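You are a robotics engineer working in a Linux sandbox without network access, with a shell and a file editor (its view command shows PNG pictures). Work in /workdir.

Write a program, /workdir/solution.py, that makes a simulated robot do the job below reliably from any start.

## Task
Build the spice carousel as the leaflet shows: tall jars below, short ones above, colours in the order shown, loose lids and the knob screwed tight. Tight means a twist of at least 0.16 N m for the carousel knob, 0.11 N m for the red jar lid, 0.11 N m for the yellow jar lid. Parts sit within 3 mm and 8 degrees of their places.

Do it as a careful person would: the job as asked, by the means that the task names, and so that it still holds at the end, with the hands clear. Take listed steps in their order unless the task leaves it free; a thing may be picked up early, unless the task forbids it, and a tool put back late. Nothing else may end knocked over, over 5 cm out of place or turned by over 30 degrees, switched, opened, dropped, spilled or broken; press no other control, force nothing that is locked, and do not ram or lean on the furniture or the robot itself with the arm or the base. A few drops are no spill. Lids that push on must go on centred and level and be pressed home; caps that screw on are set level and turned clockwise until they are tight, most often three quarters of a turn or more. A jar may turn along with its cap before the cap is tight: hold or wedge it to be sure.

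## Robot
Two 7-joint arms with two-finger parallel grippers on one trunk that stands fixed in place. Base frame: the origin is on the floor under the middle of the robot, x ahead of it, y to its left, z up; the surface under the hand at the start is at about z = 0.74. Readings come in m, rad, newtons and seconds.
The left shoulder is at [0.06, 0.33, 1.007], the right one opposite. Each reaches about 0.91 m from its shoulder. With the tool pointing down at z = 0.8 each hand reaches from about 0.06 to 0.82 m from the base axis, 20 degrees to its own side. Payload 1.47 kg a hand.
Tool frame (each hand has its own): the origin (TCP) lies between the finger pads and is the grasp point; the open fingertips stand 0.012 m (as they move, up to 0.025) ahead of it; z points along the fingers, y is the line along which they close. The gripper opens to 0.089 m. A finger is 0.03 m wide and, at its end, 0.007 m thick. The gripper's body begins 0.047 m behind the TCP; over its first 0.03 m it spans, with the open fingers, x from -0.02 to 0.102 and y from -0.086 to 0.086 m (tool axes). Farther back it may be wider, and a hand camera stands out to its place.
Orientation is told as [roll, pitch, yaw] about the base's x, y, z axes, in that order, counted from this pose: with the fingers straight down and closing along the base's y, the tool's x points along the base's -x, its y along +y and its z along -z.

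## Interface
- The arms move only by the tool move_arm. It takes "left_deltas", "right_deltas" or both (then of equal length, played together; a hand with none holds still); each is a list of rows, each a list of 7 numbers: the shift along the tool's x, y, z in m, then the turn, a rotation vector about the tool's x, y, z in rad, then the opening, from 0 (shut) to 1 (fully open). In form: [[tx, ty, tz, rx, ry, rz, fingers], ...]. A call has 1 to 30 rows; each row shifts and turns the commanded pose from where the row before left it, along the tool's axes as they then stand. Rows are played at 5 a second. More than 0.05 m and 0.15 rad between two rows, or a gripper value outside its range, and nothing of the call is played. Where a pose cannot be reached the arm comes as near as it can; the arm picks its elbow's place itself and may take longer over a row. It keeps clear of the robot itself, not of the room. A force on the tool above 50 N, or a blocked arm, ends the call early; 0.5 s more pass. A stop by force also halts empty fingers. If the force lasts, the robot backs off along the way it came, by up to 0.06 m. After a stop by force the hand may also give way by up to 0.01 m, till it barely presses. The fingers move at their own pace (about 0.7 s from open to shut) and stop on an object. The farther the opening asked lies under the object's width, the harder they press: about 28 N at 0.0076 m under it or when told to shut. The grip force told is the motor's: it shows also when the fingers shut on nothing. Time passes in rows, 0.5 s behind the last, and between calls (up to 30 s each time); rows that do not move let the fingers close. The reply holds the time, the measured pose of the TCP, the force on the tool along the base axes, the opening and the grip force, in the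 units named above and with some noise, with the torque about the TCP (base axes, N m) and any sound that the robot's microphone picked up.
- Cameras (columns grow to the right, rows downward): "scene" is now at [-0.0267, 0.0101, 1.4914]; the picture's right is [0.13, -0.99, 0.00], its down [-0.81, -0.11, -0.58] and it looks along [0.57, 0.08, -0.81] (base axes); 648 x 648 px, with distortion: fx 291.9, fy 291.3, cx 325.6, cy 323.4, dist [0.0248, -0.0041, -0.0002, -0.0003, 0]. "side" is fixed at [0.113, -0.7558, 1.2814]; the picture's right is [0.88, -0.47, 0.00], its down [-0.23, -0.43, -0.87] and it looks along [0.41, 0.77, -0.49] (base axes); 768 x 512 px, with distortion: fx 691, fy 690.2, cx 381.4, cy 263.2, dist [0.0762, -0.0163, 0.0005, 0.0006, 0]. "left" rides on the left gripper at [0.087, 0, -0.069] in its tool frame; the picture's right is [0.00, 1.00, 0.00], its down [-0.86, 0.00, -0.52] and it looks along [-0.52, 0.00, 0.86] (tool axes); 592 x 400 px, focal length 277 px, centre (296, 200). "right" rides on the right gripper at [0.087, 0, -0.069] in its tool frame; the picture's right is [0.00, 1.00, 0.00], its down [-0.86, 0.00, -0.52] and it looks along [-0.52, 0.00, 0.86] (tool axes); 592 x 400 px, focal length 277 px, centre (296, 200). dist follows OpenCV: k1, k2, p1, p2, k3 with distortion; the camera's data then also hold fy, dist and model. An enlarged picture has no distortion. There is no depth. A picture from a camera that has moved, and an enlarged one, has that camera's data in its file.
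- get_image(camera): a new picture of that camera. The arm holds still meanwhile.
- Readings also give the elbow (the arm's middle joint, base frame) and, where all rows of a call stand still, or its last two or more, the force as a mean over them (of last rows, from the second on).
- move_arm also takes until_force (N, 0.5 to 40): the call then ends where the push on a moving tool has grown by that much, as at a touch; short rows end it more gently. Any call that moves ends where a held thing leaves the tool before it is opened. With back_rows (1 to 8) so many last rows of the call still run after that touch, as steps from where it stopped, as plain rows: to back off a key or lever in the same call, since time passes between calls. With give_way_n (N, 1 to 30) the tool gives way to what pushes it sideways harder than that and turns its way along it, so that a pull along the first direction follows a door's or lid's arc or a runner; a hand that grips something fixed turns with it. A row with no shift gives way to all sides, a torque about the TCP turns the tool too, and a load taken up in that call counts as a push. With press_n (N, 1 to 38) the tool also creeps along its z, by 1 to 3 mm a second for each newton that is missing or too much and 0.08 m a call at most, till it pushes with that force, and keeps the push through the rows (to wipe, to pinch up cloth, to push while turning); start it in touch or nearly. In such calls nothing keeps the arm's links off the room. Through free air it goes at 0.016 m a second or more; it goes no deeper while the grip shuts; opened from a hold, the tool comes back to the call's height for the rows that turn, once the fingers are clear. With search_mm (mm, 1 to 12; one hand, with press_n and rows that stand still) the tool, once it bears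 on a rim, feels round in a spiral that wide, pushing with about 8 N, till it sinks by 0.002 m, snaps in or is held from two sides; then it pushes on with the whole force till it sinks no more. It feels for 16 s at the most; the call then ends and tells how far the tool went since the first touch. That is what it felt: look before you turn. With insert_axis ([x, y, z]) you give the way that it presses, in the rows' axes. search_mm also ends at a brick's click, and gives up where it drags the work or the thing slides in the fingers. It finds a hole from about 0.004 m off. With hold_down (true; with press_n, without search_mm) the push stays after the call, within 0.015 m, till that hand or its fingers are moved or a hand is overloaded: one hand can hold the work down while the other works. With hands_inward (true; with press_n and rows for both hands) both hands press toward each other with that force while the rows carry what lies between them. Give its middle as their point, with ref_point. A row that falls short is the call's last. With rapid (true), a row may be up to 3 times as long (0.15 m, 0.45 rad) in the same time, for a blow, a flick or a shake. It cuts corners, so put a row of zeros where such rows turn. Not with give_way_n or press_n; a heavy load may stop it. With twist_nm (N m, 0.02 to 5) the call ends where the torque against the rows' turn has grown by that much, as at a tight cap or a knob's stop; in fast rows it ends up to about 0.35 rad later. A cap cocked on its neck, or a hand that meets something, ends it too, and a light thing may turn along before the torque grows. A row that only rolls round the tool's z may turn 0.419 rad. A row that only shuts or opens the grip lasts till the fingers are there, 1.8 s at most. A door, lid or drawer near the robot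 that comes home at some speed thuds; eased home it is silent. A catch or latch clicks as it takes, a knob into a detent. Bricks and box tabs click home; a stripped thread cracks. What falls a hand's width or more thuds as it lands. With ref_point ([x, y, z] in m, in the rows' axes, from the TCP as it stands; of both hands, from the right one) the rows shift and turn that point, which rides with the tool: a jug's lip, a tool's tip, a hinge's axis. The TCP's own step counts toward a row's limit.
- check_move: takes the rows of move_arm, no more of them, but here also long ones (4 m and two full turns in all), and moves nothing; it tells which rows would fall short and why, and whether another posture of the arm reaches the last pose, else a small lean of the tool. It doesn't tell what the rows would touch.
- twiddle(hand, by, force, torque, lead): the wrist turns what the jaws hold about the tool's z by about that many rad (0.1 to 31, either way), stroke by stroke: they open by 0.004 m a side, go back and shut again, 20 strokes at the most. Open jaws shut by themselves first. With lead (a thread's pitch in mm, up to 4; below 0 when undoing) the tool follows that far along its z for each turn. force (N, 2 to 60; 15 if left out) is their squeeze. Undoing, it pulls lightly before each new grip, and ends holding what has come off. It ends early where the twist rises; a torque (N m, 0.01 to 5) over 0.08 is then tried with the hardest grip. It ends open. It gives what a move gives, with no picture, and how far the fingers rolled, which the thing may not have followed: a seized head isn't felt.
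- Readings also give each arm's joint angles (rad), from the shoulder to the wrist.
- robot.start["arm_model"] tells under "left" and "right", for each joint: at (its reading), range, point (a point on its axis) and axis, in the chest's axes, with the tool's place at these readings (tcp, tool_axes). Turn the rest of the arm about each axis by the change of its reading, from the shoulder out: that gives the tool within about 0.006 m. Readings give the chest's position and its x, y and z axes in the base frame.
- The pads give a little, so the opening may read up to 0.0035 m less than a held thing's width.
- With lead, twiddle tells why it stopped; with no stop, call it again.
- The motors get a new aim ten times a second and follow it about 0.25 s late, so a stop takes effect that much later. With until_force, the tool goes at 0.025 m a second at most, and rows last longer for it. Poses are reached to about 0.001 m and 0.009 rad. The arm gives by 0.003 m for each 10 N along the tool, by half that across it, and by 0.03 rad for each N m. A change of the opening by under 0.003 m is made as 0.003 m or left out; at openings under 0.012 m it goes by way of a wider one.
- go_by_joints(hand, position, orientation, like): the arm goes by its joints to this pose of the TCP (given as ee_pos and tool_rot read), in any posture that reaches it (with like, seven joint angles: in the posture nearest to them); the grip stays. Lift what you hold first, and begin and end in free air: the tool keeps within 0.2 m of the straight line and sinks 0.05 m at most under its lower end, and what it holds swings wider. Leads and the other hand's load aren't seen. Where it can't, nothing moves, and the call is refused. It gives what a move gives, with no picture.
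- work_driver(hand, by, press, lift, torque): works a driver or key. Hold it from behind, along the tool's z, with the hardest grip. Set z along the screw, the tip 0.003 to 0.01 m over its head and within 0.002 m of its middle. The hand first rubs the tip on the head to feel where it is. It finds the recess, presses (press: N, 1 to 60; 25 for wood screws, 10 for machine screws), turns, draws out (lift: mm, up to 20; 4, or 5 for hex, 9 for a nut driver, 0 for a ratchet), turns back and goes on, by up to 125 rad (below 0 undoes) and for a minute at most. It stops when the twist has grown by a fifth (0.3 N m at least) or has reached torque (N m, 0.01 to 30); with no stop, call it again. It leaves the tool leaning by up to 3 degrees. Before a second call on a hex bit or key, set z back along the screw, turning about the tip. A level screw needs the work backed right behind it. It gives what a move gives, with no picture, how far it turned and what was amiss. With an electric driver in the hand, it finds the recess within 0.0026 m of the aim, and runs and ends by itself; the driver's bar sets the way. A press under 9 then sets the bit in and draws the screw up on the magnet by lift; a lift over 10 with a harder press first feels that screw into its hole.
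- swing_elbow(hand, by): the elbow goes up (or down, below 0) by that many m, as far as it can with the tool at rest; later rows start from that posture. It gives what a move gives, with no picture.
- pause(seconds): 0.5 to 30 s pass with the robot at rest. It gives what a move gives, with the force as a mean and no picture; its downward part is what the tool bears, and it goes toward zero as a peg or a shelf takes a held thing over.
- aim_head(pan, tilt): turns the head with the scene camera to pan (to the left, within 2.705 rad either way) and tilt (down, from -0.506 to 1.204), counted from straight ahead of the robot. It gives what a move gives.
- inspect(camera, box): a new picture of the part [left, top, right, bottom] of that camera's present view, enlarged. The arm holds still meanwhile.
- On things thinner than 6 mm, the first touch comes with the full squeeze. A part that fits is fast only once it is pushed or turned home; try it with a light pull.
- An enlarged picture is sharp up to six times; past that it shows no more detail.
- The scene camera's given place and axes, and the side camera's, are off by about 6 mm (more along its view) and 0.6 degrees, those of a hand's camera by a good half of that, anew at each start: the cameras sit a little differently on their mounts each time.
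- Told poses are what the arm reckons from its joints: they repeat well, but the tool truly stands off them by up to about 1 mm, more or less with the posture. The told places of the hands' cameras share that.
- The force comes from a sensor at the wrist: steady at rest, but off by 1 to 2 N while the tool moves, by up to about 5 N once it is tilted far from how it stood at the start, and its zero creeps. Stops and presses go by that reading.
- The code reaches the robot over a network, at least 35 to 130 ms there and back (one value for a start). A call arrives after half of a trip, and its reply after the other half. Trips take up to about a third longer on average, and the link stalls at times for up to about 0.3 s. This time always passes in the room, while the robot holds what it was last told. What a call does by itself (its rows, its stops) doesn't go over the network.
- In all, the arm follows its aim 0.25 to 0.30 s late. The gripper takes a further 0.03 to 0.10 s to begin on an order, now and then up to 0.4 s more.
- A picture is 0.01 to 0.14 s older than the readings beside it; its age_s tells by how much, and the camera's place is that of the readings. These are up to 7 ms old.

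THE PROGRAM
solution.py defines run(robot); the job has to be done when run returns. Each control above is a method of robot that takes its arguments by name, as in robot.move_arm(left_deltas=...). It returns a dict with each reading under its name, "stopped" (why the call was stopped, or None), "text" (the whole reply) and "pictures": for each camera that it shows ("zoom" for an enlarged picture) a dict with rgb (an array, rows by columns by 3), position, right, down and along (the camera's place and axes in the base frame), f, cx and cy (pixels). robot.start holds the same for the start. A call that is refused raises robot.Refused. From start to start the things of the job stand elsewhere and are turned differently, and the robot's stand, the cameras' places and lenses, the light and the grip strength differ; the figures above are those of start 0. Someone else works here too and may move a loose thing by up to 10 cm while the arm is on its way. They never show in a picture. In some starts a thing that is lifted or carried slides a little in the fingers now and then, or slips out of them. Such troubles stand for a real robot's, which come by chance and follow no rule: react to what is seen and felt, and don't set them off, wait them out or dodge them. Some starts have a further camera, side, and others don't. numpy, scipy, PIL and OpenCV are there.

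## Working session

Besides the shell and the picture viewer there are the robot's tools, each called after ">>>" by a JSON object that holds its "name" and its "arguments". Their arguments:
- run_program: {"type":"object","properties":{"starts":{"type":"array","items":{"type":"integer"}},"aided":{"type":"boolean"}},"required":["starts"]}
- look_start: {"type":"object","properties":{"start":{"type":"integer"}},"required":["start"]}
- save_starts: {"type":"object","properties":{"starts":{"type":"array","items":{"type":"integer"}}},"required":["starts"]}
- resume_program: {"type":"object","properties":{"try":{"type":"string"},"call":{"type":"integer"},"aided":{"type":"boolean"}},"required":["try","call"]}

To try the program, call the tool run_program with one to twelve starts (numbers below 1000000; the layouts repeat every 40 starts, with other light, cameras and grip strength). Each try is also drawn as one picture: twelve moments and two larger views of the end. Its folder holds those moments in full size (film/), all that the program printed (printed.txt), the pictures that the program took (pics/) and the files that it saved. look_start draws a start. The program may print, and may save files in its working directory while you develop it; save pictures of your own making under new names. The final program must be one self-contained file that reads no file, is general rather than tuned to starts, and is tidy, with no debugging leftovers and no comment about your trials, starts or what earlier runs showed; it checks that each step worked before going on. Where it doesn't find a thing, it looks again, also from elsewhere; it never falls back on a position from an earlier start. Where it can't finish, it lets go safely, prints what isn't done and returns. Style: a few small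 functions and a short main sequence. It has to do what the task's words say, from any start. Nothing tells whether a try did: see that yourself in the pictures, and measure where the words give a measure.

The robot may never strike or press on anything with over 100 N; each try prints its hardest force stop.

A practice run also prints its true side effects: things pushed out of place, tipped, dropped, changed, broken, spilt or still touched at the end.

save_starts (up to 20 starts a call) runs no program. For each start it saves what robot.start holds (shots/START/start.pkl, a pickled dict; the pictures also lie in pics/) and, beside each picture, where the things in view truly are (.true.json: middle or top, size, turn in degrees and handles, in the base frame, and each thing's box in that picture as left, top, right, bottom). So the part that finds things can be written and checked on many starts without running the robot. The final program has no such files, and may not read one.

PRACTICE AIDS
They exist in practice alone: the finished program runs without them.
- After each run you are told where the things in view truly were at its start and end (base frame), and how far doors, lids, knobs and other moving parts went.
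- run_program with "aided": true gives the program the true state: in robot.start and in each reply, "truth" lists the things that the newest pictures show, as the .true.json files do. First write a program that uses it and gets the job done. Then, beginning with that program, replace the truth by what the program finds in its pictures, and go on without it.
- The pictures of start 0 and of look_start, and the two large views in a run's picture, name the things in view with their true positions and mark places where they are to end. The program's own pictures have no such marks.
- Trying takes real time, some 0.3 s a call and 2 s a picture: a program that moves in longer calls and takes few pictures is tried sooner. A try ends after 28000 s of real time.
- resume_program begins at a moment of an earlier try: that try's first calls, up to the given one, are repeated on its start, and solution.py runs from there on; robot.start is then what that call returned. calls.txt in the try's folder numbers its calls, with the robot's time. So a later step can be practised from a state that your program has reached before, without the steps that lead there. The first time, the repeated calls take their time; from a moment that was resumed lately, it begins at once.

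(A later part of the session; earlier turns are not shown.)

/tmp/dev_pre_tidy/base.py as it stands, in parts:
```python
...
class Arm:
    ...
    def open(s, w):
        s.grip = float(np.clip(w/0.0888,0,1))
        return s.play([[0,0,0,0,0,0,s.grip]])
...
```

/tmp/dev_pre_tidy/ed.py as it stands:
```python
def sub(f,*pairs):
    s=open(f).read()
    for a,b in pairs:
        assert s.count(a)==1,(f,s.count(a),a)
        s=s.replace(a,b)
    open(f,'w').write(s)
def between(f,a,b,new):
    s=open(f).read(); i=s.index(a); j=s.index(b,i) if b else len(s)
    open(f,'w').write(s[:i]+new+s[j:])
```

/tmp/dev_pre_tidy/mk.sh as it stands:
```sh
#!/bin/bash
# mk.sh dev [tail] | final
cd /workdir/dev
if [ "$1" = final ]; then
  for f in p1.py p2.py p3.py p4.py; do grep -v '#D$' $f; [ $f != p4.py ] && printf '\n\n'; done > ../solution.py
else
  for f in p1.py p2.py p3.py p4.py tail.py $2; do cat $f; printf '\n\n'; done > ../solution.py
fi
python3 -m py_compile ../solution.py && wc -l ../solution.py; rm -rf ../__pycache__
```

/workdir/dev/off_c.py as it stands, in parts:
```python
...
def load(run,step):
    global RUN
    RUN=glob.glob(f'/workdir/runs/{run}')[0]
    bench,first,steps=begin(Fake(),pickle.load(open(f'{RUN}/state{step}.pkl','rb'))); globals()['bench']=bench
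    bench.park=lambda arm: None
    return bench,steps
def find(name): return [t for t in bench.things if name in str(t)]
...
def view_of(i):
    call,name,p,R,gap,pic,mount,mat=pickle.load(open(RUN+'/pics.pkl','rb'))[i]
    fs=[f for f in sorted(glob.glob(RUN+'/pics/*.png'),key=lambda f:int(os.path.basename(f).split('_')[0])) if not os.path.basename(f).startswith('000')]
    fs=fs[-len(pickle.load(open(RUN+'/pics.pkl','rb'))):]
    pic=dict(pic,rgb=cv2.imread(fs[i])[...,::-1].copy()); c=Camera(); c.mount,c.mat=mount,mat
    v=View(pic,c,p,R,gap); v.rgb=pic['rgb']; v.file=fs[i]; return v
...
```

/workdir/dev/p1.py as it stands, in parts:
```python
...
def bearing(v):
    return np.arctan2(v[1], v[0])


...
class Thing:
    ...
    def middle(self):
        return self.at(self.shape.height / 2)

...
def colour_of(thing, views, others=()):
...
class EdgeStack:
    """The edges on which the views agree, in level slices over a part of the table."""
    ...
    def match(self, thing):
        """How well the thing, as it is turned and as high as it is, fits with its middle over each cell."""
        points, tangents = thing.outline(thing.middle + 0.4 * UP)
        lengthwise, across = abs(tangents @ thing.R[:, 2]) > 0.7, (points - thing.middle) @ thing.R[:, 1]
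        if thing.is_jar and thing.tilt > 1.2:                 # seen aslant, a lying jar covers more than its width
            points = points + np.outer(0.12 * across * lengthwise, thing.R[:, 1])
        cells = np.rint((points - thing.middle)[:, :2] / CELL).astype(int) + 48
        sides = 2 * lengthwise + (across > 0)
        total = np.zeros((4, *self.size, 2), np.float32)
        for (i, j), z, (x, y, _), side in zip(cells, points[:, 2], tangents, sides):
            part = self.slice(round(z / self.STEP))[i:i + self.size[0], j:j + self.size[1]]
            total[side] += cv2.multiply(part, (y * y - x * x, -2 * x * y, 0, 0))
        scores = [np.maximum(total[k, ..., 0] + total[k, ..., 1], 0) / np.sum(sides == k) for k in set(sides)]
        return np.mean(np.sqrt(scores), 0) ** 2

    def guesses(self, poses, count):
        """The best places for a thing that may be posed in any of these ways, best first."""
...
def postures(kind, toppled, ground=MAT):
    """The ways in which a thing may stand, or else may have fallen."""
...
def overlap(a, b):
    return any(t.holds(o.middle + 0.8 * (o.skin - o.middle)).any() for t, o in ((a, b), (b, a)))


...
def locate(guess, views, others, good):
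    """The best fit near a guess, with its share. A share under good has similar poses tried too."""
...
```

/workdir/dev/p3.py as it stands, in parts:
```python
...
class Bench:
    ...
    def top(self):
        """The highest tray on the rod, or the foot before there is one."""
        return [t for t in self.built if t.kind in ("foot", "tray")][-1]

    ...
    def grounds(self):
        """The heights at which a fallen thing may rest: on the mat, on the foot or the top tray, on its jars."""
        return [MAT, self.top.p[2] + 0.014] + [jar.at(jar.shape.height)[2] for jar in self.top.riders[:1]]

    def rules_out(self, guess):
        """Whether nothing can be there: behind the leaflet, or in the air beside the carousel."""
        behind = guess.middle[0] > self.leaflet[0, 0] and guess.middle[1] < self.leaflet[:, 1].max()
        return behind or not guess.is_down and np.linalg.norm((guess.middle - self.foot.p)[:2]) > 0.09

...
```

View /workdir/a.png

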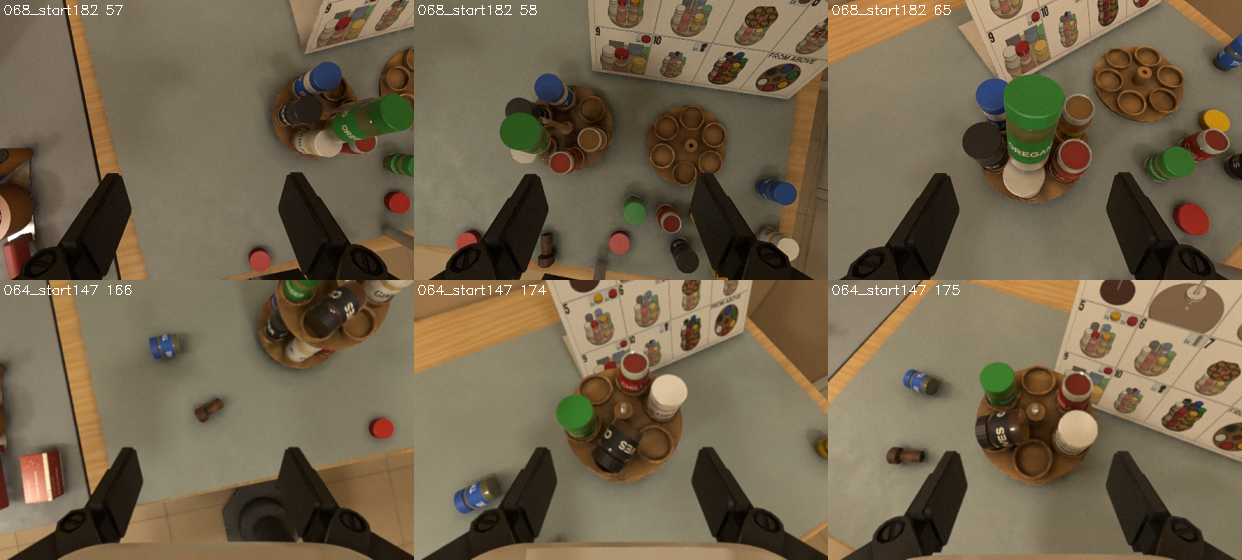

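```bash
cd /workdir/dev; cat > d4.py <<'E'
import time
exec(open('off.py').read())
def log(*a): pass
bench,steps=load('064_start147',99); thing,=find('black short')
views=[view_of(i) for i in range(162,176)]
if thing in bench.built: bench.built.remove(thing); bench.top.riders.remove(thing); bench.loose.append(thing)
known=[t for t in bench.things if t is not thing]
stack=EdgeStack(views)
for n,g in enumerate(stack.guesses(postures('short',True,bench.grounds[1]),300)):
    if np.linalg.norm(g.middle[:2]-[0.7445,0.007])<0.03:
        s,f=locate(g,views,known,0.9*bench.typical)
        print(n,g.middle,round(g.tilt,2),round(bearing(g.R[:,2]),2),'taken',[str(t) for t in known if overlap(g,t)],bench.rules_out(g),colour_of(g,views,known),'->',round(s/bench.typical,2),f.middle,round(f.tilt,2),round(bearing(f.R[:,2]),2),colour_of(f,views,known),[str(t) for t in known if overlap(f,t)])
E
python3 d4.py; sed 's/off.py/off_c.py/' d4.py > d4c.py; echo OLD; python3 d4c.py
```

```text
22 [ 0.725  -0.0075  0.913 ] 3.14 0.0 taken ['wood tray'] False wood -> 0.44 [ 0.7225 -0.0068  0.9146] 3.11 2.21 wood []
122 [0.72   0.0075 0.913 ] 3.14 0.0 taken ['wood tray'] False wood -> 0.35 [0.7189 0.0083 0.9127] 3.08 -0.77 wood ['wood tray']
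171 [0.7525 0.0025 0.9131] 1.9 1.05 taken [] False black -> 0.43 [0.7522 0.0034 0.9142] 1.88 1.03 black []
191 [0.765 0.005 0.913] 3.14 0.0 taken ['wood tray'] False wood -> 0.35 [0.7651 0.0042 0.9134] 3.11 0.21 wood ['wood tray']
OLD
24 [ 0.725  -0.0075  0.913 ] 3.14 0.0 taken ['wood tray'] False wood -> 0.44 [ 0.7225 -0.0068  0.9146] 3.11 2.21 wood []
121 [0.72   0.0075 0.913 ] 3.14 0.0 taken ['wood tray'] False wood -> 0.35 [0.7189 0.0083 0.9127] 3.08 -0.77 wood ['wood tray']
139 [0.745  0.0075 0.9131] 1.9 2.09 taken ['wood tray'] False black -> 0.71 [0.7445 0.007  0.9086] 1.9 2.08 black ['wood tray']
191 [0.765 0.005 0.913] 3.14 0.0 taken ['wood tray'] False wood -> 0.35 [0.7651 0.0042 0.9134] 3.11 0.21 wood ['wood tray']
```

```bash
cd /workdir/dev; python3 - <<'E'
exec(open('ed.py').read())
sub('p1.py',("if thing.is_jar and thing.tilt > 1.2:                 # seen","if thing.is_jar and 1.5 < thing.tilt < 1.6:           # seen"))
E
timeout 300 python3 d3.py 147; ./mk.sh final; python3 lint.py; cp ../solution.py final_c.py; sed -n 1,330p p2.py
```

```text
147 0.746 missing 17.3
147 0.886 ('found', array([0.7445, 0.007 , 0.9086]), np.float64(1.9), np.float64(0.71)) 5.7
    [(np.float64(0.94), 5, 'left'), (np.float64(1.2), 6, 'left'), (np.float64(1.21), 13, 'left')]
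1777 ../solution.py
attrs stored never loaded set()
unused top run
[(37, 'fit'), (27, 'lower'), (26, 'leaflet_steps'), (26, 'add_jar'), (25, 'steady'), (24, 'search'), (24, 'crews'), (23, 'turn_tray'), (23, 'take'), (23, 'screw_lid'), (22, 'attempt'), (21, 'screw_knob')] 177
long lines []
314 samples.append(np.log(view.sample(view.image, view.project(seen)[None])[0] / view.camera.mat))
344 gx, gy = (cv2.Sobel(cv2.log(image + 15), -1, *d, scale=0.125) for d in ((0, 1), (1, 0)))
1722 print(f"Trouble: {trouble}")
1771 return print(f"Not done: nothing is built, since {trouble}")
1777 print("Not done:", ", ".join(dict.fromkeys(name for name, *_ in steps)))
# ---------------------------------------------------------------- the arms

OPEN = 0.0888
TOOL_AT_ZERO = np.diag([-1.0, 1.0, -1.0])


class Trouble(Exception):
    """A step didn't go as planned."""


class Replan(Exception):
    """Nothing is amiss, but the step has to be planned anew."""


def attitude(heading, tilt):
    """The camera stands towards heading; the fingers lean that way by tilt (camera up), or away (camera low)."""
    return rot(heading * UP) @ rot([0, -tilt, 0]) @ np.diag([1.0, -1.0, -1.0])


def heading_of(R):
    return bearing(-R[:, 1]) - np.pi / 2


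def shifted(pose, by):
    return pose[0] + by, pose[1]


def raised(pose, height):
    return shifted(pose, height * UP)


def at_least(pose, height):
    return raised(pose, max(height - pose[0][2], 0))


def backed_off(pose, distance):
    return shifted(pose, -distance * pose[1][:, 2])


def swung(pose, centre, angle):
    """The pose turned about the vertical through centre."""
    return centre + rot(angle * UP) @ (pose[0] - centre), rot(angle * UP) @ pose[1]


def arc(pose, centre, angle, rise=0.0, step=0.08):
    return [raised(swung(pose, centre, angle * t), rise * t) for t in np.linspace(0, 1, int(abs(angle) / step) + 2)[1:]]


def line(start, end, turn=None, split=1):
    """Poses from start to end, split to a row. The heading changes by turn, or else the short way round."""
    (p0, R0), (p1, R1) = start, end
    turn = wrap(heading_of(R1) - heading_of(R0)) if turn is None else turn
    rest = Rotation.from_matrix(R0.T @ rot(-turn * UP) @ R1).as_rotvec()
    count = int(max(np.linalg.norm(p1 - p0) / 0.035, (abs(turn) + np.linalg.norm(rest)) / 0.14) + 1) * split
    return [(p0 + t * (p1 - p0), rot(t * turn * UP) @ R0 @ rot(t * rest)) for t in np.linspace(0, 1, count + 1)[1:]]


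def through(stops):
    return [pose for a, b in zip(stops, stops[1:]) for pose in line(a, b)]


class Arm:
    """One arm with its gripper and camera. Poses are pairs (TCP, tool axes)."""

    def __init__(self, robot, readings, name):
        self.robot, self.readings, self.name = robot, readings, name
        self.side = 1 if name == "left" else -1
        self.shoulder = np.array([0.06, 0.33 * self.side, 1.007])
        self.rest = np.array([0.36, 0.54 * self.side, 1.07]), attitude(0.3 * self.side, 0.4)
        self.camera, self.opening = Camera(), OPEN
        self.load = self.hold = self.origin = None

    def __getitem__(self, reading):
        return np.array(self.readings[f"{self.name}_{reading}"])

    @property
    def pose(self):
        return self["ee_pos"], Rotation.from_euler("xyz", self["tool_rot"]).as_matrix() @ TOOL_AT_ZERO

    @property
    def gap(self):
        return float(self["opening"])

    @property
    def is_parked(self):
        return np.linalg.norm(self.pose[0] - self.rest[0]) < 0.02

    def twist(self, centre):
        """The torque on the hand about the vertical through centre. Its zero changes with the hand's pose."""
        return (self["torque"] + np.cross(self.pose[0] - centre, self["ft_force"]))[2]

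    def roll(self, pose):
        """The heading of a pose against the direction from the shoulder: about the angle of the last joint."""
        return wrap(heading_of(pose[1]) - bearing(pose[0] - self.shoulder))

    def wrist(self, pose):
        """About the middle of the wrist, which stands off the tool's axis towards a point under the shoulder."""
        on_axis = pose[0] - 0.2467 * pose[1][:, 2]
        towards = self.shoulder - 0.3 * (1 + pose[1][2, 2]) * UP - on_axis
        return on_axis + 0.076 * unit(towards - (towards @ pose[1][:, 2]) * pose[1][:, 2])

    def elbow(self, wrist):
        """Where the elbow is when it stands as high as it goes."""
        way, reach = unit(wrist - self.shoulder), min(np.linalg.norm(wrist - self.shoulder), 0.648)
        along = (reach ** 2 + 0.2977 ** 2 - 0.3512 ** 2) / (2 * reach)
        return self.shoulder + along * way + np.sqrt(0.2977 ** 2 - along ** 2) * unit(UP - way[2] * way)

    def posture(self, pose):
        """Roughly the joint angles for a pose, with the elbow high and the forearm untwisted."""
        elbow = self.elbow(wrist := self.wrist(pose))
        azimuth = bearing(wrist - self.shoulder)
        links = elbow - self.shoulder, wrist - elbow, pose[1][:, 2]
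        upper, fore, tool = (np.arctan2(link @ level(azimuth), link[2]) for link in links)
        upper, fore = upper - 0.177, fore + 0.223
        angles = -self.side * azimuth, upper, 0, fore - upper, 0, tool % (2 * np.pi) - fore, self.side * self.roll(pose)
        return [float(angle) for angle in angles]

    def bones(self, pose):
        """Points along the forearm and the wrist."""
        joints = [self.elbow(wrist := self.wrist(pose)), wrist, backed_off(pose, 0.2467)[0], backed_off(pose, 0.13)[0]]
        return np.vstack([np.linspace(a, b, n) for a, b, n in zip(joints, joints[1:], (12, 4, 5))])

    @property
    def skin(self):
        """Points on the hand and the forearm as they stand."""
        rings = self.bones(self.pose)[:, None] + 0.05 * np.vstack([np.eye(3), -np.eye(3)])
        return np.vstack([hand_skin(self.pose, self.gap), *rings])

    def slack(self, pose):
        """How much farther the arm could stretch at this pose."""
        return 0.649 - np.linalg.norm(self.wrist(pose) - self.shoulder)

    def strain(self, pose):
        """The cost of a pose for the arm alone."""
        slack, roll = self.slack(pose), abs(self.roll(pose))
        return 20 * max(0.04 - slack, 0) + 0.4 * (roll / np.pi) ** 2 if slack > 0.006 and roll < 3.0 else np.inf

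    def flight(self, start, end):
        """As line, but turning the way that keeps the last joint within its range."""
        roll = self.roll(start)
        if np.allclose(start[0], self.pose[0], atol=0.15) and abs(roll) > 2.4:
            joint = self["joint angles"][6] * self.side
            roll = joint + wrap(roll - joint)
        sweep = bearing(end[0] - self.shoulder) - bearing(start[0] - self.shoulder)
        return line(start, end, self.roll(end) - roll + sweep)

    def rows(self, poses):
        return [[*map(float, R.T @ (q - p)), *map(float, Rotation.from_matrix(R.T @ Q).as_rotvec()), self.opening / OPEN]
                for (p, R), (q, Q) in zip([self.pose, *poses], poses)]

    def reaches(self, stops):
        """Asks the robot whether the arm, as it stands, can go through these poses."""
        poses = through([self.pose, *stops])
        rows = self.rows([poses[k] for k in np.unique(np.linspace(0, len(poses) - 1, 30).astype(int))])
        try:
            text = self.robot.check_move(**{f"{self.name}_deltas": rows})["text"]
        except self.robot.Refused:
            log("   check refused")  #D
            return False
        if "every row is in reach" not in text: log("   check:", text[text.find("(row"):][:130])  #D
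        return "every row is in reach" in text

    def swing_to(self, pose):
        """Goes to a pose by the joints, which undoes the twists that rows leave in the arm. Tells whether it could."""
        angles = Rotation.from_matrix(pose[1] @ TOOL_AT_ZERO).as_euler("xyz")
        try:
            self.readings.update(self.robot.go_by_joints(
                hand=self.name, position=pose[0].tolist(), orientation=angles.tolist(), like=self.posture(pose)))
            note(self, self.readings, pose)  #D
        except self.robot.Refused:
            log("   swing refused", self.name, pose[0], round(heading_of(pose[1]), 2), pose[1][2])  #D
            return False
        return True

    def play(self, poses, expect_stop=False, **options):
        """Follows the poses and comes to rest. Tells whether the move was stopped."""
        rows = self.rows(poses) + [[0.0] * 6 + [self.opening / OPEN]]
        for i in range(0, len(rows), 30):
            try:
                reply = self.robot.move_arm(**{f"{self.name}_deltas": rows[i:i + 30]}, **options)
            except self.robot.Refused as refusal:
                raise Trouble(f"the {self.name} arm refused a move: {refusal}") from refusal
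            self.readings.update(reply)
            note(self, reply)  #D
            if reply["stopped"] and not expect_stop:
                raise Trouble(f"the {self.name} arm was stopped: {reply['stopped']}")
            if reply["stopped"]:
                return True
        return False

    def go(self, pose, **options):
        return self.play(line(self.pose, pose), **options)

    def settle_at(self, pose, within=0.0004):
        """Goes to a pose near by, and again while it stands off it."""
        for _ in range(3):
            if np.linalg.norm(self.pose[0] - pose[0]) < within and np.allclose(self.pose[1], pose[1], atol=15 * within):
                return
            self.go(pose)
        if np.linalg.norm(self.pose[0] - pose[0]) > 0.003:
            raise Trouble(f"the {self.name} arm falls short")

    def touch(self, pose, force=7):
        """Goes slowly towards a pose. Tells whether it met something."""
        return self.go(pose, expect_stop=True, until_force=force)

    def feel_for_hole(self):
        """Rubs what the hand holds round on what it bears on, till it sinks. Tells whether it did."""
        height = self.pose[0][2]
        self.play([self.pose], expect_stop=True, press_n=8, search_mm=5, insert_axis=(-self.pose[1][2]).tolist())
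        log("   felt", (height - self.pose[0][2]) * 1000, self.readings["text"][-300:])  #D
        return self.pose[0][2] < height - 0.004

    def fingers(self, opening):
        self.opening = min(opening, OPEN)
        self.play([])

    def grip(self, width):
        self.fingers(0.0)
        self.check_grip(width)

    def check_grip(self, width):
        if not -0.005 < self.gap - width < 0.0025:
            raise Trouble(f"the {self.name} hand closed to {self.gap:.4f} m, not on something {width:.4f} m wide")

    def look(self):
        picture = self.robot.get_image(camera=self.name)["pictures"][self.name]
        keep(self, view := View(picture, self.camera, *self.pose, self.gap), picture); return view  #D
        return View(picture, self.camera, *self.pose, self.gap)


# ---------------------------------------------------------------- planning

class Hold:
    """A way to have a thing in the hand: its pose (p, R) in the tool frame, and its width between the pads."""

    def __init__(self, p, R, width):
        self.p, self.R, self.width = p, R, width

    def tool(self, thing, spin):
        """The tool's pose for a thing that stands so, the hand being turned round the thing's axis by spin."""
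        R = thing.R @ rot(spin * UP) @ self.R.T
        return thing.p - R @ self.p, R

    def spin(self, thing, pose):
        return bearing((thing.R.T @ pose[1] @ self.R)[:, 0])

    def like(self, thing, pose):
        """The tool's pose for the thing that is most like the one given."""
        return self.tool(thing, self.spin(thing, pose))

    def carried(self, thing, pose):
        return thing.moved(pose[0] + pose[1] @ self.p, pose[1] @ self.R)


def pinch(height, tilt, width, depth, x=0.0):
    """The pads meet the thing's axis at that height, depth behind the fingertips and x off their middle."""
    R = attitude(0, tilt).T
    return Hold(np.array([x, 0, tip_reach(width) - depth]) - height * R[:, 2], R, width)


def end_holds(length, depth):
    """The pads meet the two ends of a lying thing."""
    return [Hold(np.array([0, -end * length / 2, tip_reach(length) - depth]), rot([-end * np.pi / 2, 0, 0]), length)
            for end in (1, -1)]


def leaning_holds(heights, width, depth, x=0.0):
    """The pads meet the sides of a lying thing, with the hand leaning out over its top or over its bottom."""
    return [pinch(height, np.sign(lean) * (abs(lean) + slant), width, depth, -x * np.sign(lean))
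            for lean in (0.95, -0.45) for height, slant in zip(heights, (-np.pi / 2, np.pi / 2))]


def jar_holds(height, lid=0.0):
    return ([pinch(height - 0.016, tilt, 0.042, 0.008, 0.007) for tilt in (0.35, 0.55, 0.15, 0.75)]
            + [pinch(height - 0.016, tilt, 0.042, 0.008) for tilt in (-0.75, -1.0, 1.0)]
            + [pinch(0.55 * height, tilt, 0.042, 0.007) for tilt in (0.8, -0.8, 1.57, -1.57)]
            + leaning_holds((height - 0.02, 0.012), 0.042, 0.006) + end_holds(height + lid, 0.006))


HOLDS = {
    "ring": [pinch(0.0047, 0.66, 0.040, 0.003, -0.012), pinch(0.004, 0.0, 0.040, 0.0025)],
    "tray": [pinch(0.020, 0.66, 0.025, 0.003, -0.012), pinch(0.021, 1.0, 0.025, 0.003, -0.012)],
    "sleeve": [pinch(0.060, tilt, 0.0224, 0.003, -0.012) for tilt in (0.66, 0.9)]
    + [pinch(0.06, 0.0, 0.0224, 0.008), pinch(0.055, 0.8, 0.0224, 0.0), pinch(0.035, 1.57, 0.0224, 0.006)]
    + leaning_holds((0.06, 0.01), 0.0224, 0.004, 0.008) + end_holds(0.07, 0.0),
    "lid": [pinch(0.0105, tilt, 0.043, 0.004, x / 1000)
            for tilt, x in ((0.0, 0), (0.15, 0), (0.3, -3), (0.5, -6), (-0.25, 3), (-0.45, 6), (0.98, -9))],
    "knob": [pinch(0.0475, tilt, 0.033, 0.007) for tilt in (0.78, 0.55, 0.3, 1.47, -1.47)]
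    + end_holds(0.06, 0.004) + [pinch(0.0475, -0.62, 0.033, 0.005, -0.004), pinch(0.008, 2.4, 0.024, 0.004, -0.008)],
    "tall": jar_holds(0.082, 0.002), "open tall": jar_holds(0.082),
    "short": jar_holds(0.052, 0.002), "open short": jar_holds(0.052),
}
STEADYING = {"tall": [pinch(0.034, tilt, 0.042, 0.007) for tilt in (-0.9, -1.0)],
             "short": [pinch(0.029, -1.57, 0.042, 0.006)]}
SPINS = np.arange(24) * np.pi / 12
ROOM_NEEDED = np.array([1.5, 1.5, 3, 3, 4, 4, 8, 6, 4, 2, 10]) / 1000     # by each box of the hand
ROOM_IN_FLIGHT = np.maximum(2 * ROOM_NEEDED, 0.014)
SLIDE = 0.032                                                             # under a load, which may slide in the fingers


def room(pose, gap, points, needed=ROOM_NEEDED):
    """How far each point is from the hand, in multiples of the room that is needed there (3 at most)."""
    q, boxes = (points - pose[0]) @ pose[1], hand_boxes(gap)
    q[:, 1] = abs(q[:, 1])
    near = (abs(q[:, 0] - 0.02) < 0.115) & (q[:, 1] < 0.105) & (q[:, 2] < 0.04)
    d = np.maximum(boxes[:, None, 0::2] - q[near], q[near] - boxes[:, None, 1::2])
    result = np.full(len(points), 3.0)
    result[near] = np.minimum((np.linalg.norm(np.maximum(d, 0), axis=2) / needed[:, None]).min(0), 3)
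    return result


def hand_skin(pose, gap):
    """Points along the edges of the hand's boxes."""
    corners = box_corners(hand_boxes(gap))
    edges = [corners[:, i] * t + corners[:, i | bit] * (1 - t)
             for bit in (1, 2, 4) for i in range(8) if not i & bit for t in np.linspace(0, 1, 7)]
    return pose[0] + np.vstack(edges) @ pose[1].T


class Obstacles:
    """Points on all that a hand may run into, each with its owner if that could be moved away."""

    def __init__(self, fixed, loose):
        self.loose = list(loose)
        pieces = [fixed] + [t.skin for t in self.loose]
        self.points, self.owners = np.vstack(pieces), np.repeat(np.arange(len(pieces)) - 1, [len(p) for p in pieces])

    def wrist_room(self, arm, pose):
        wrist = arm.wrist(pose)
```

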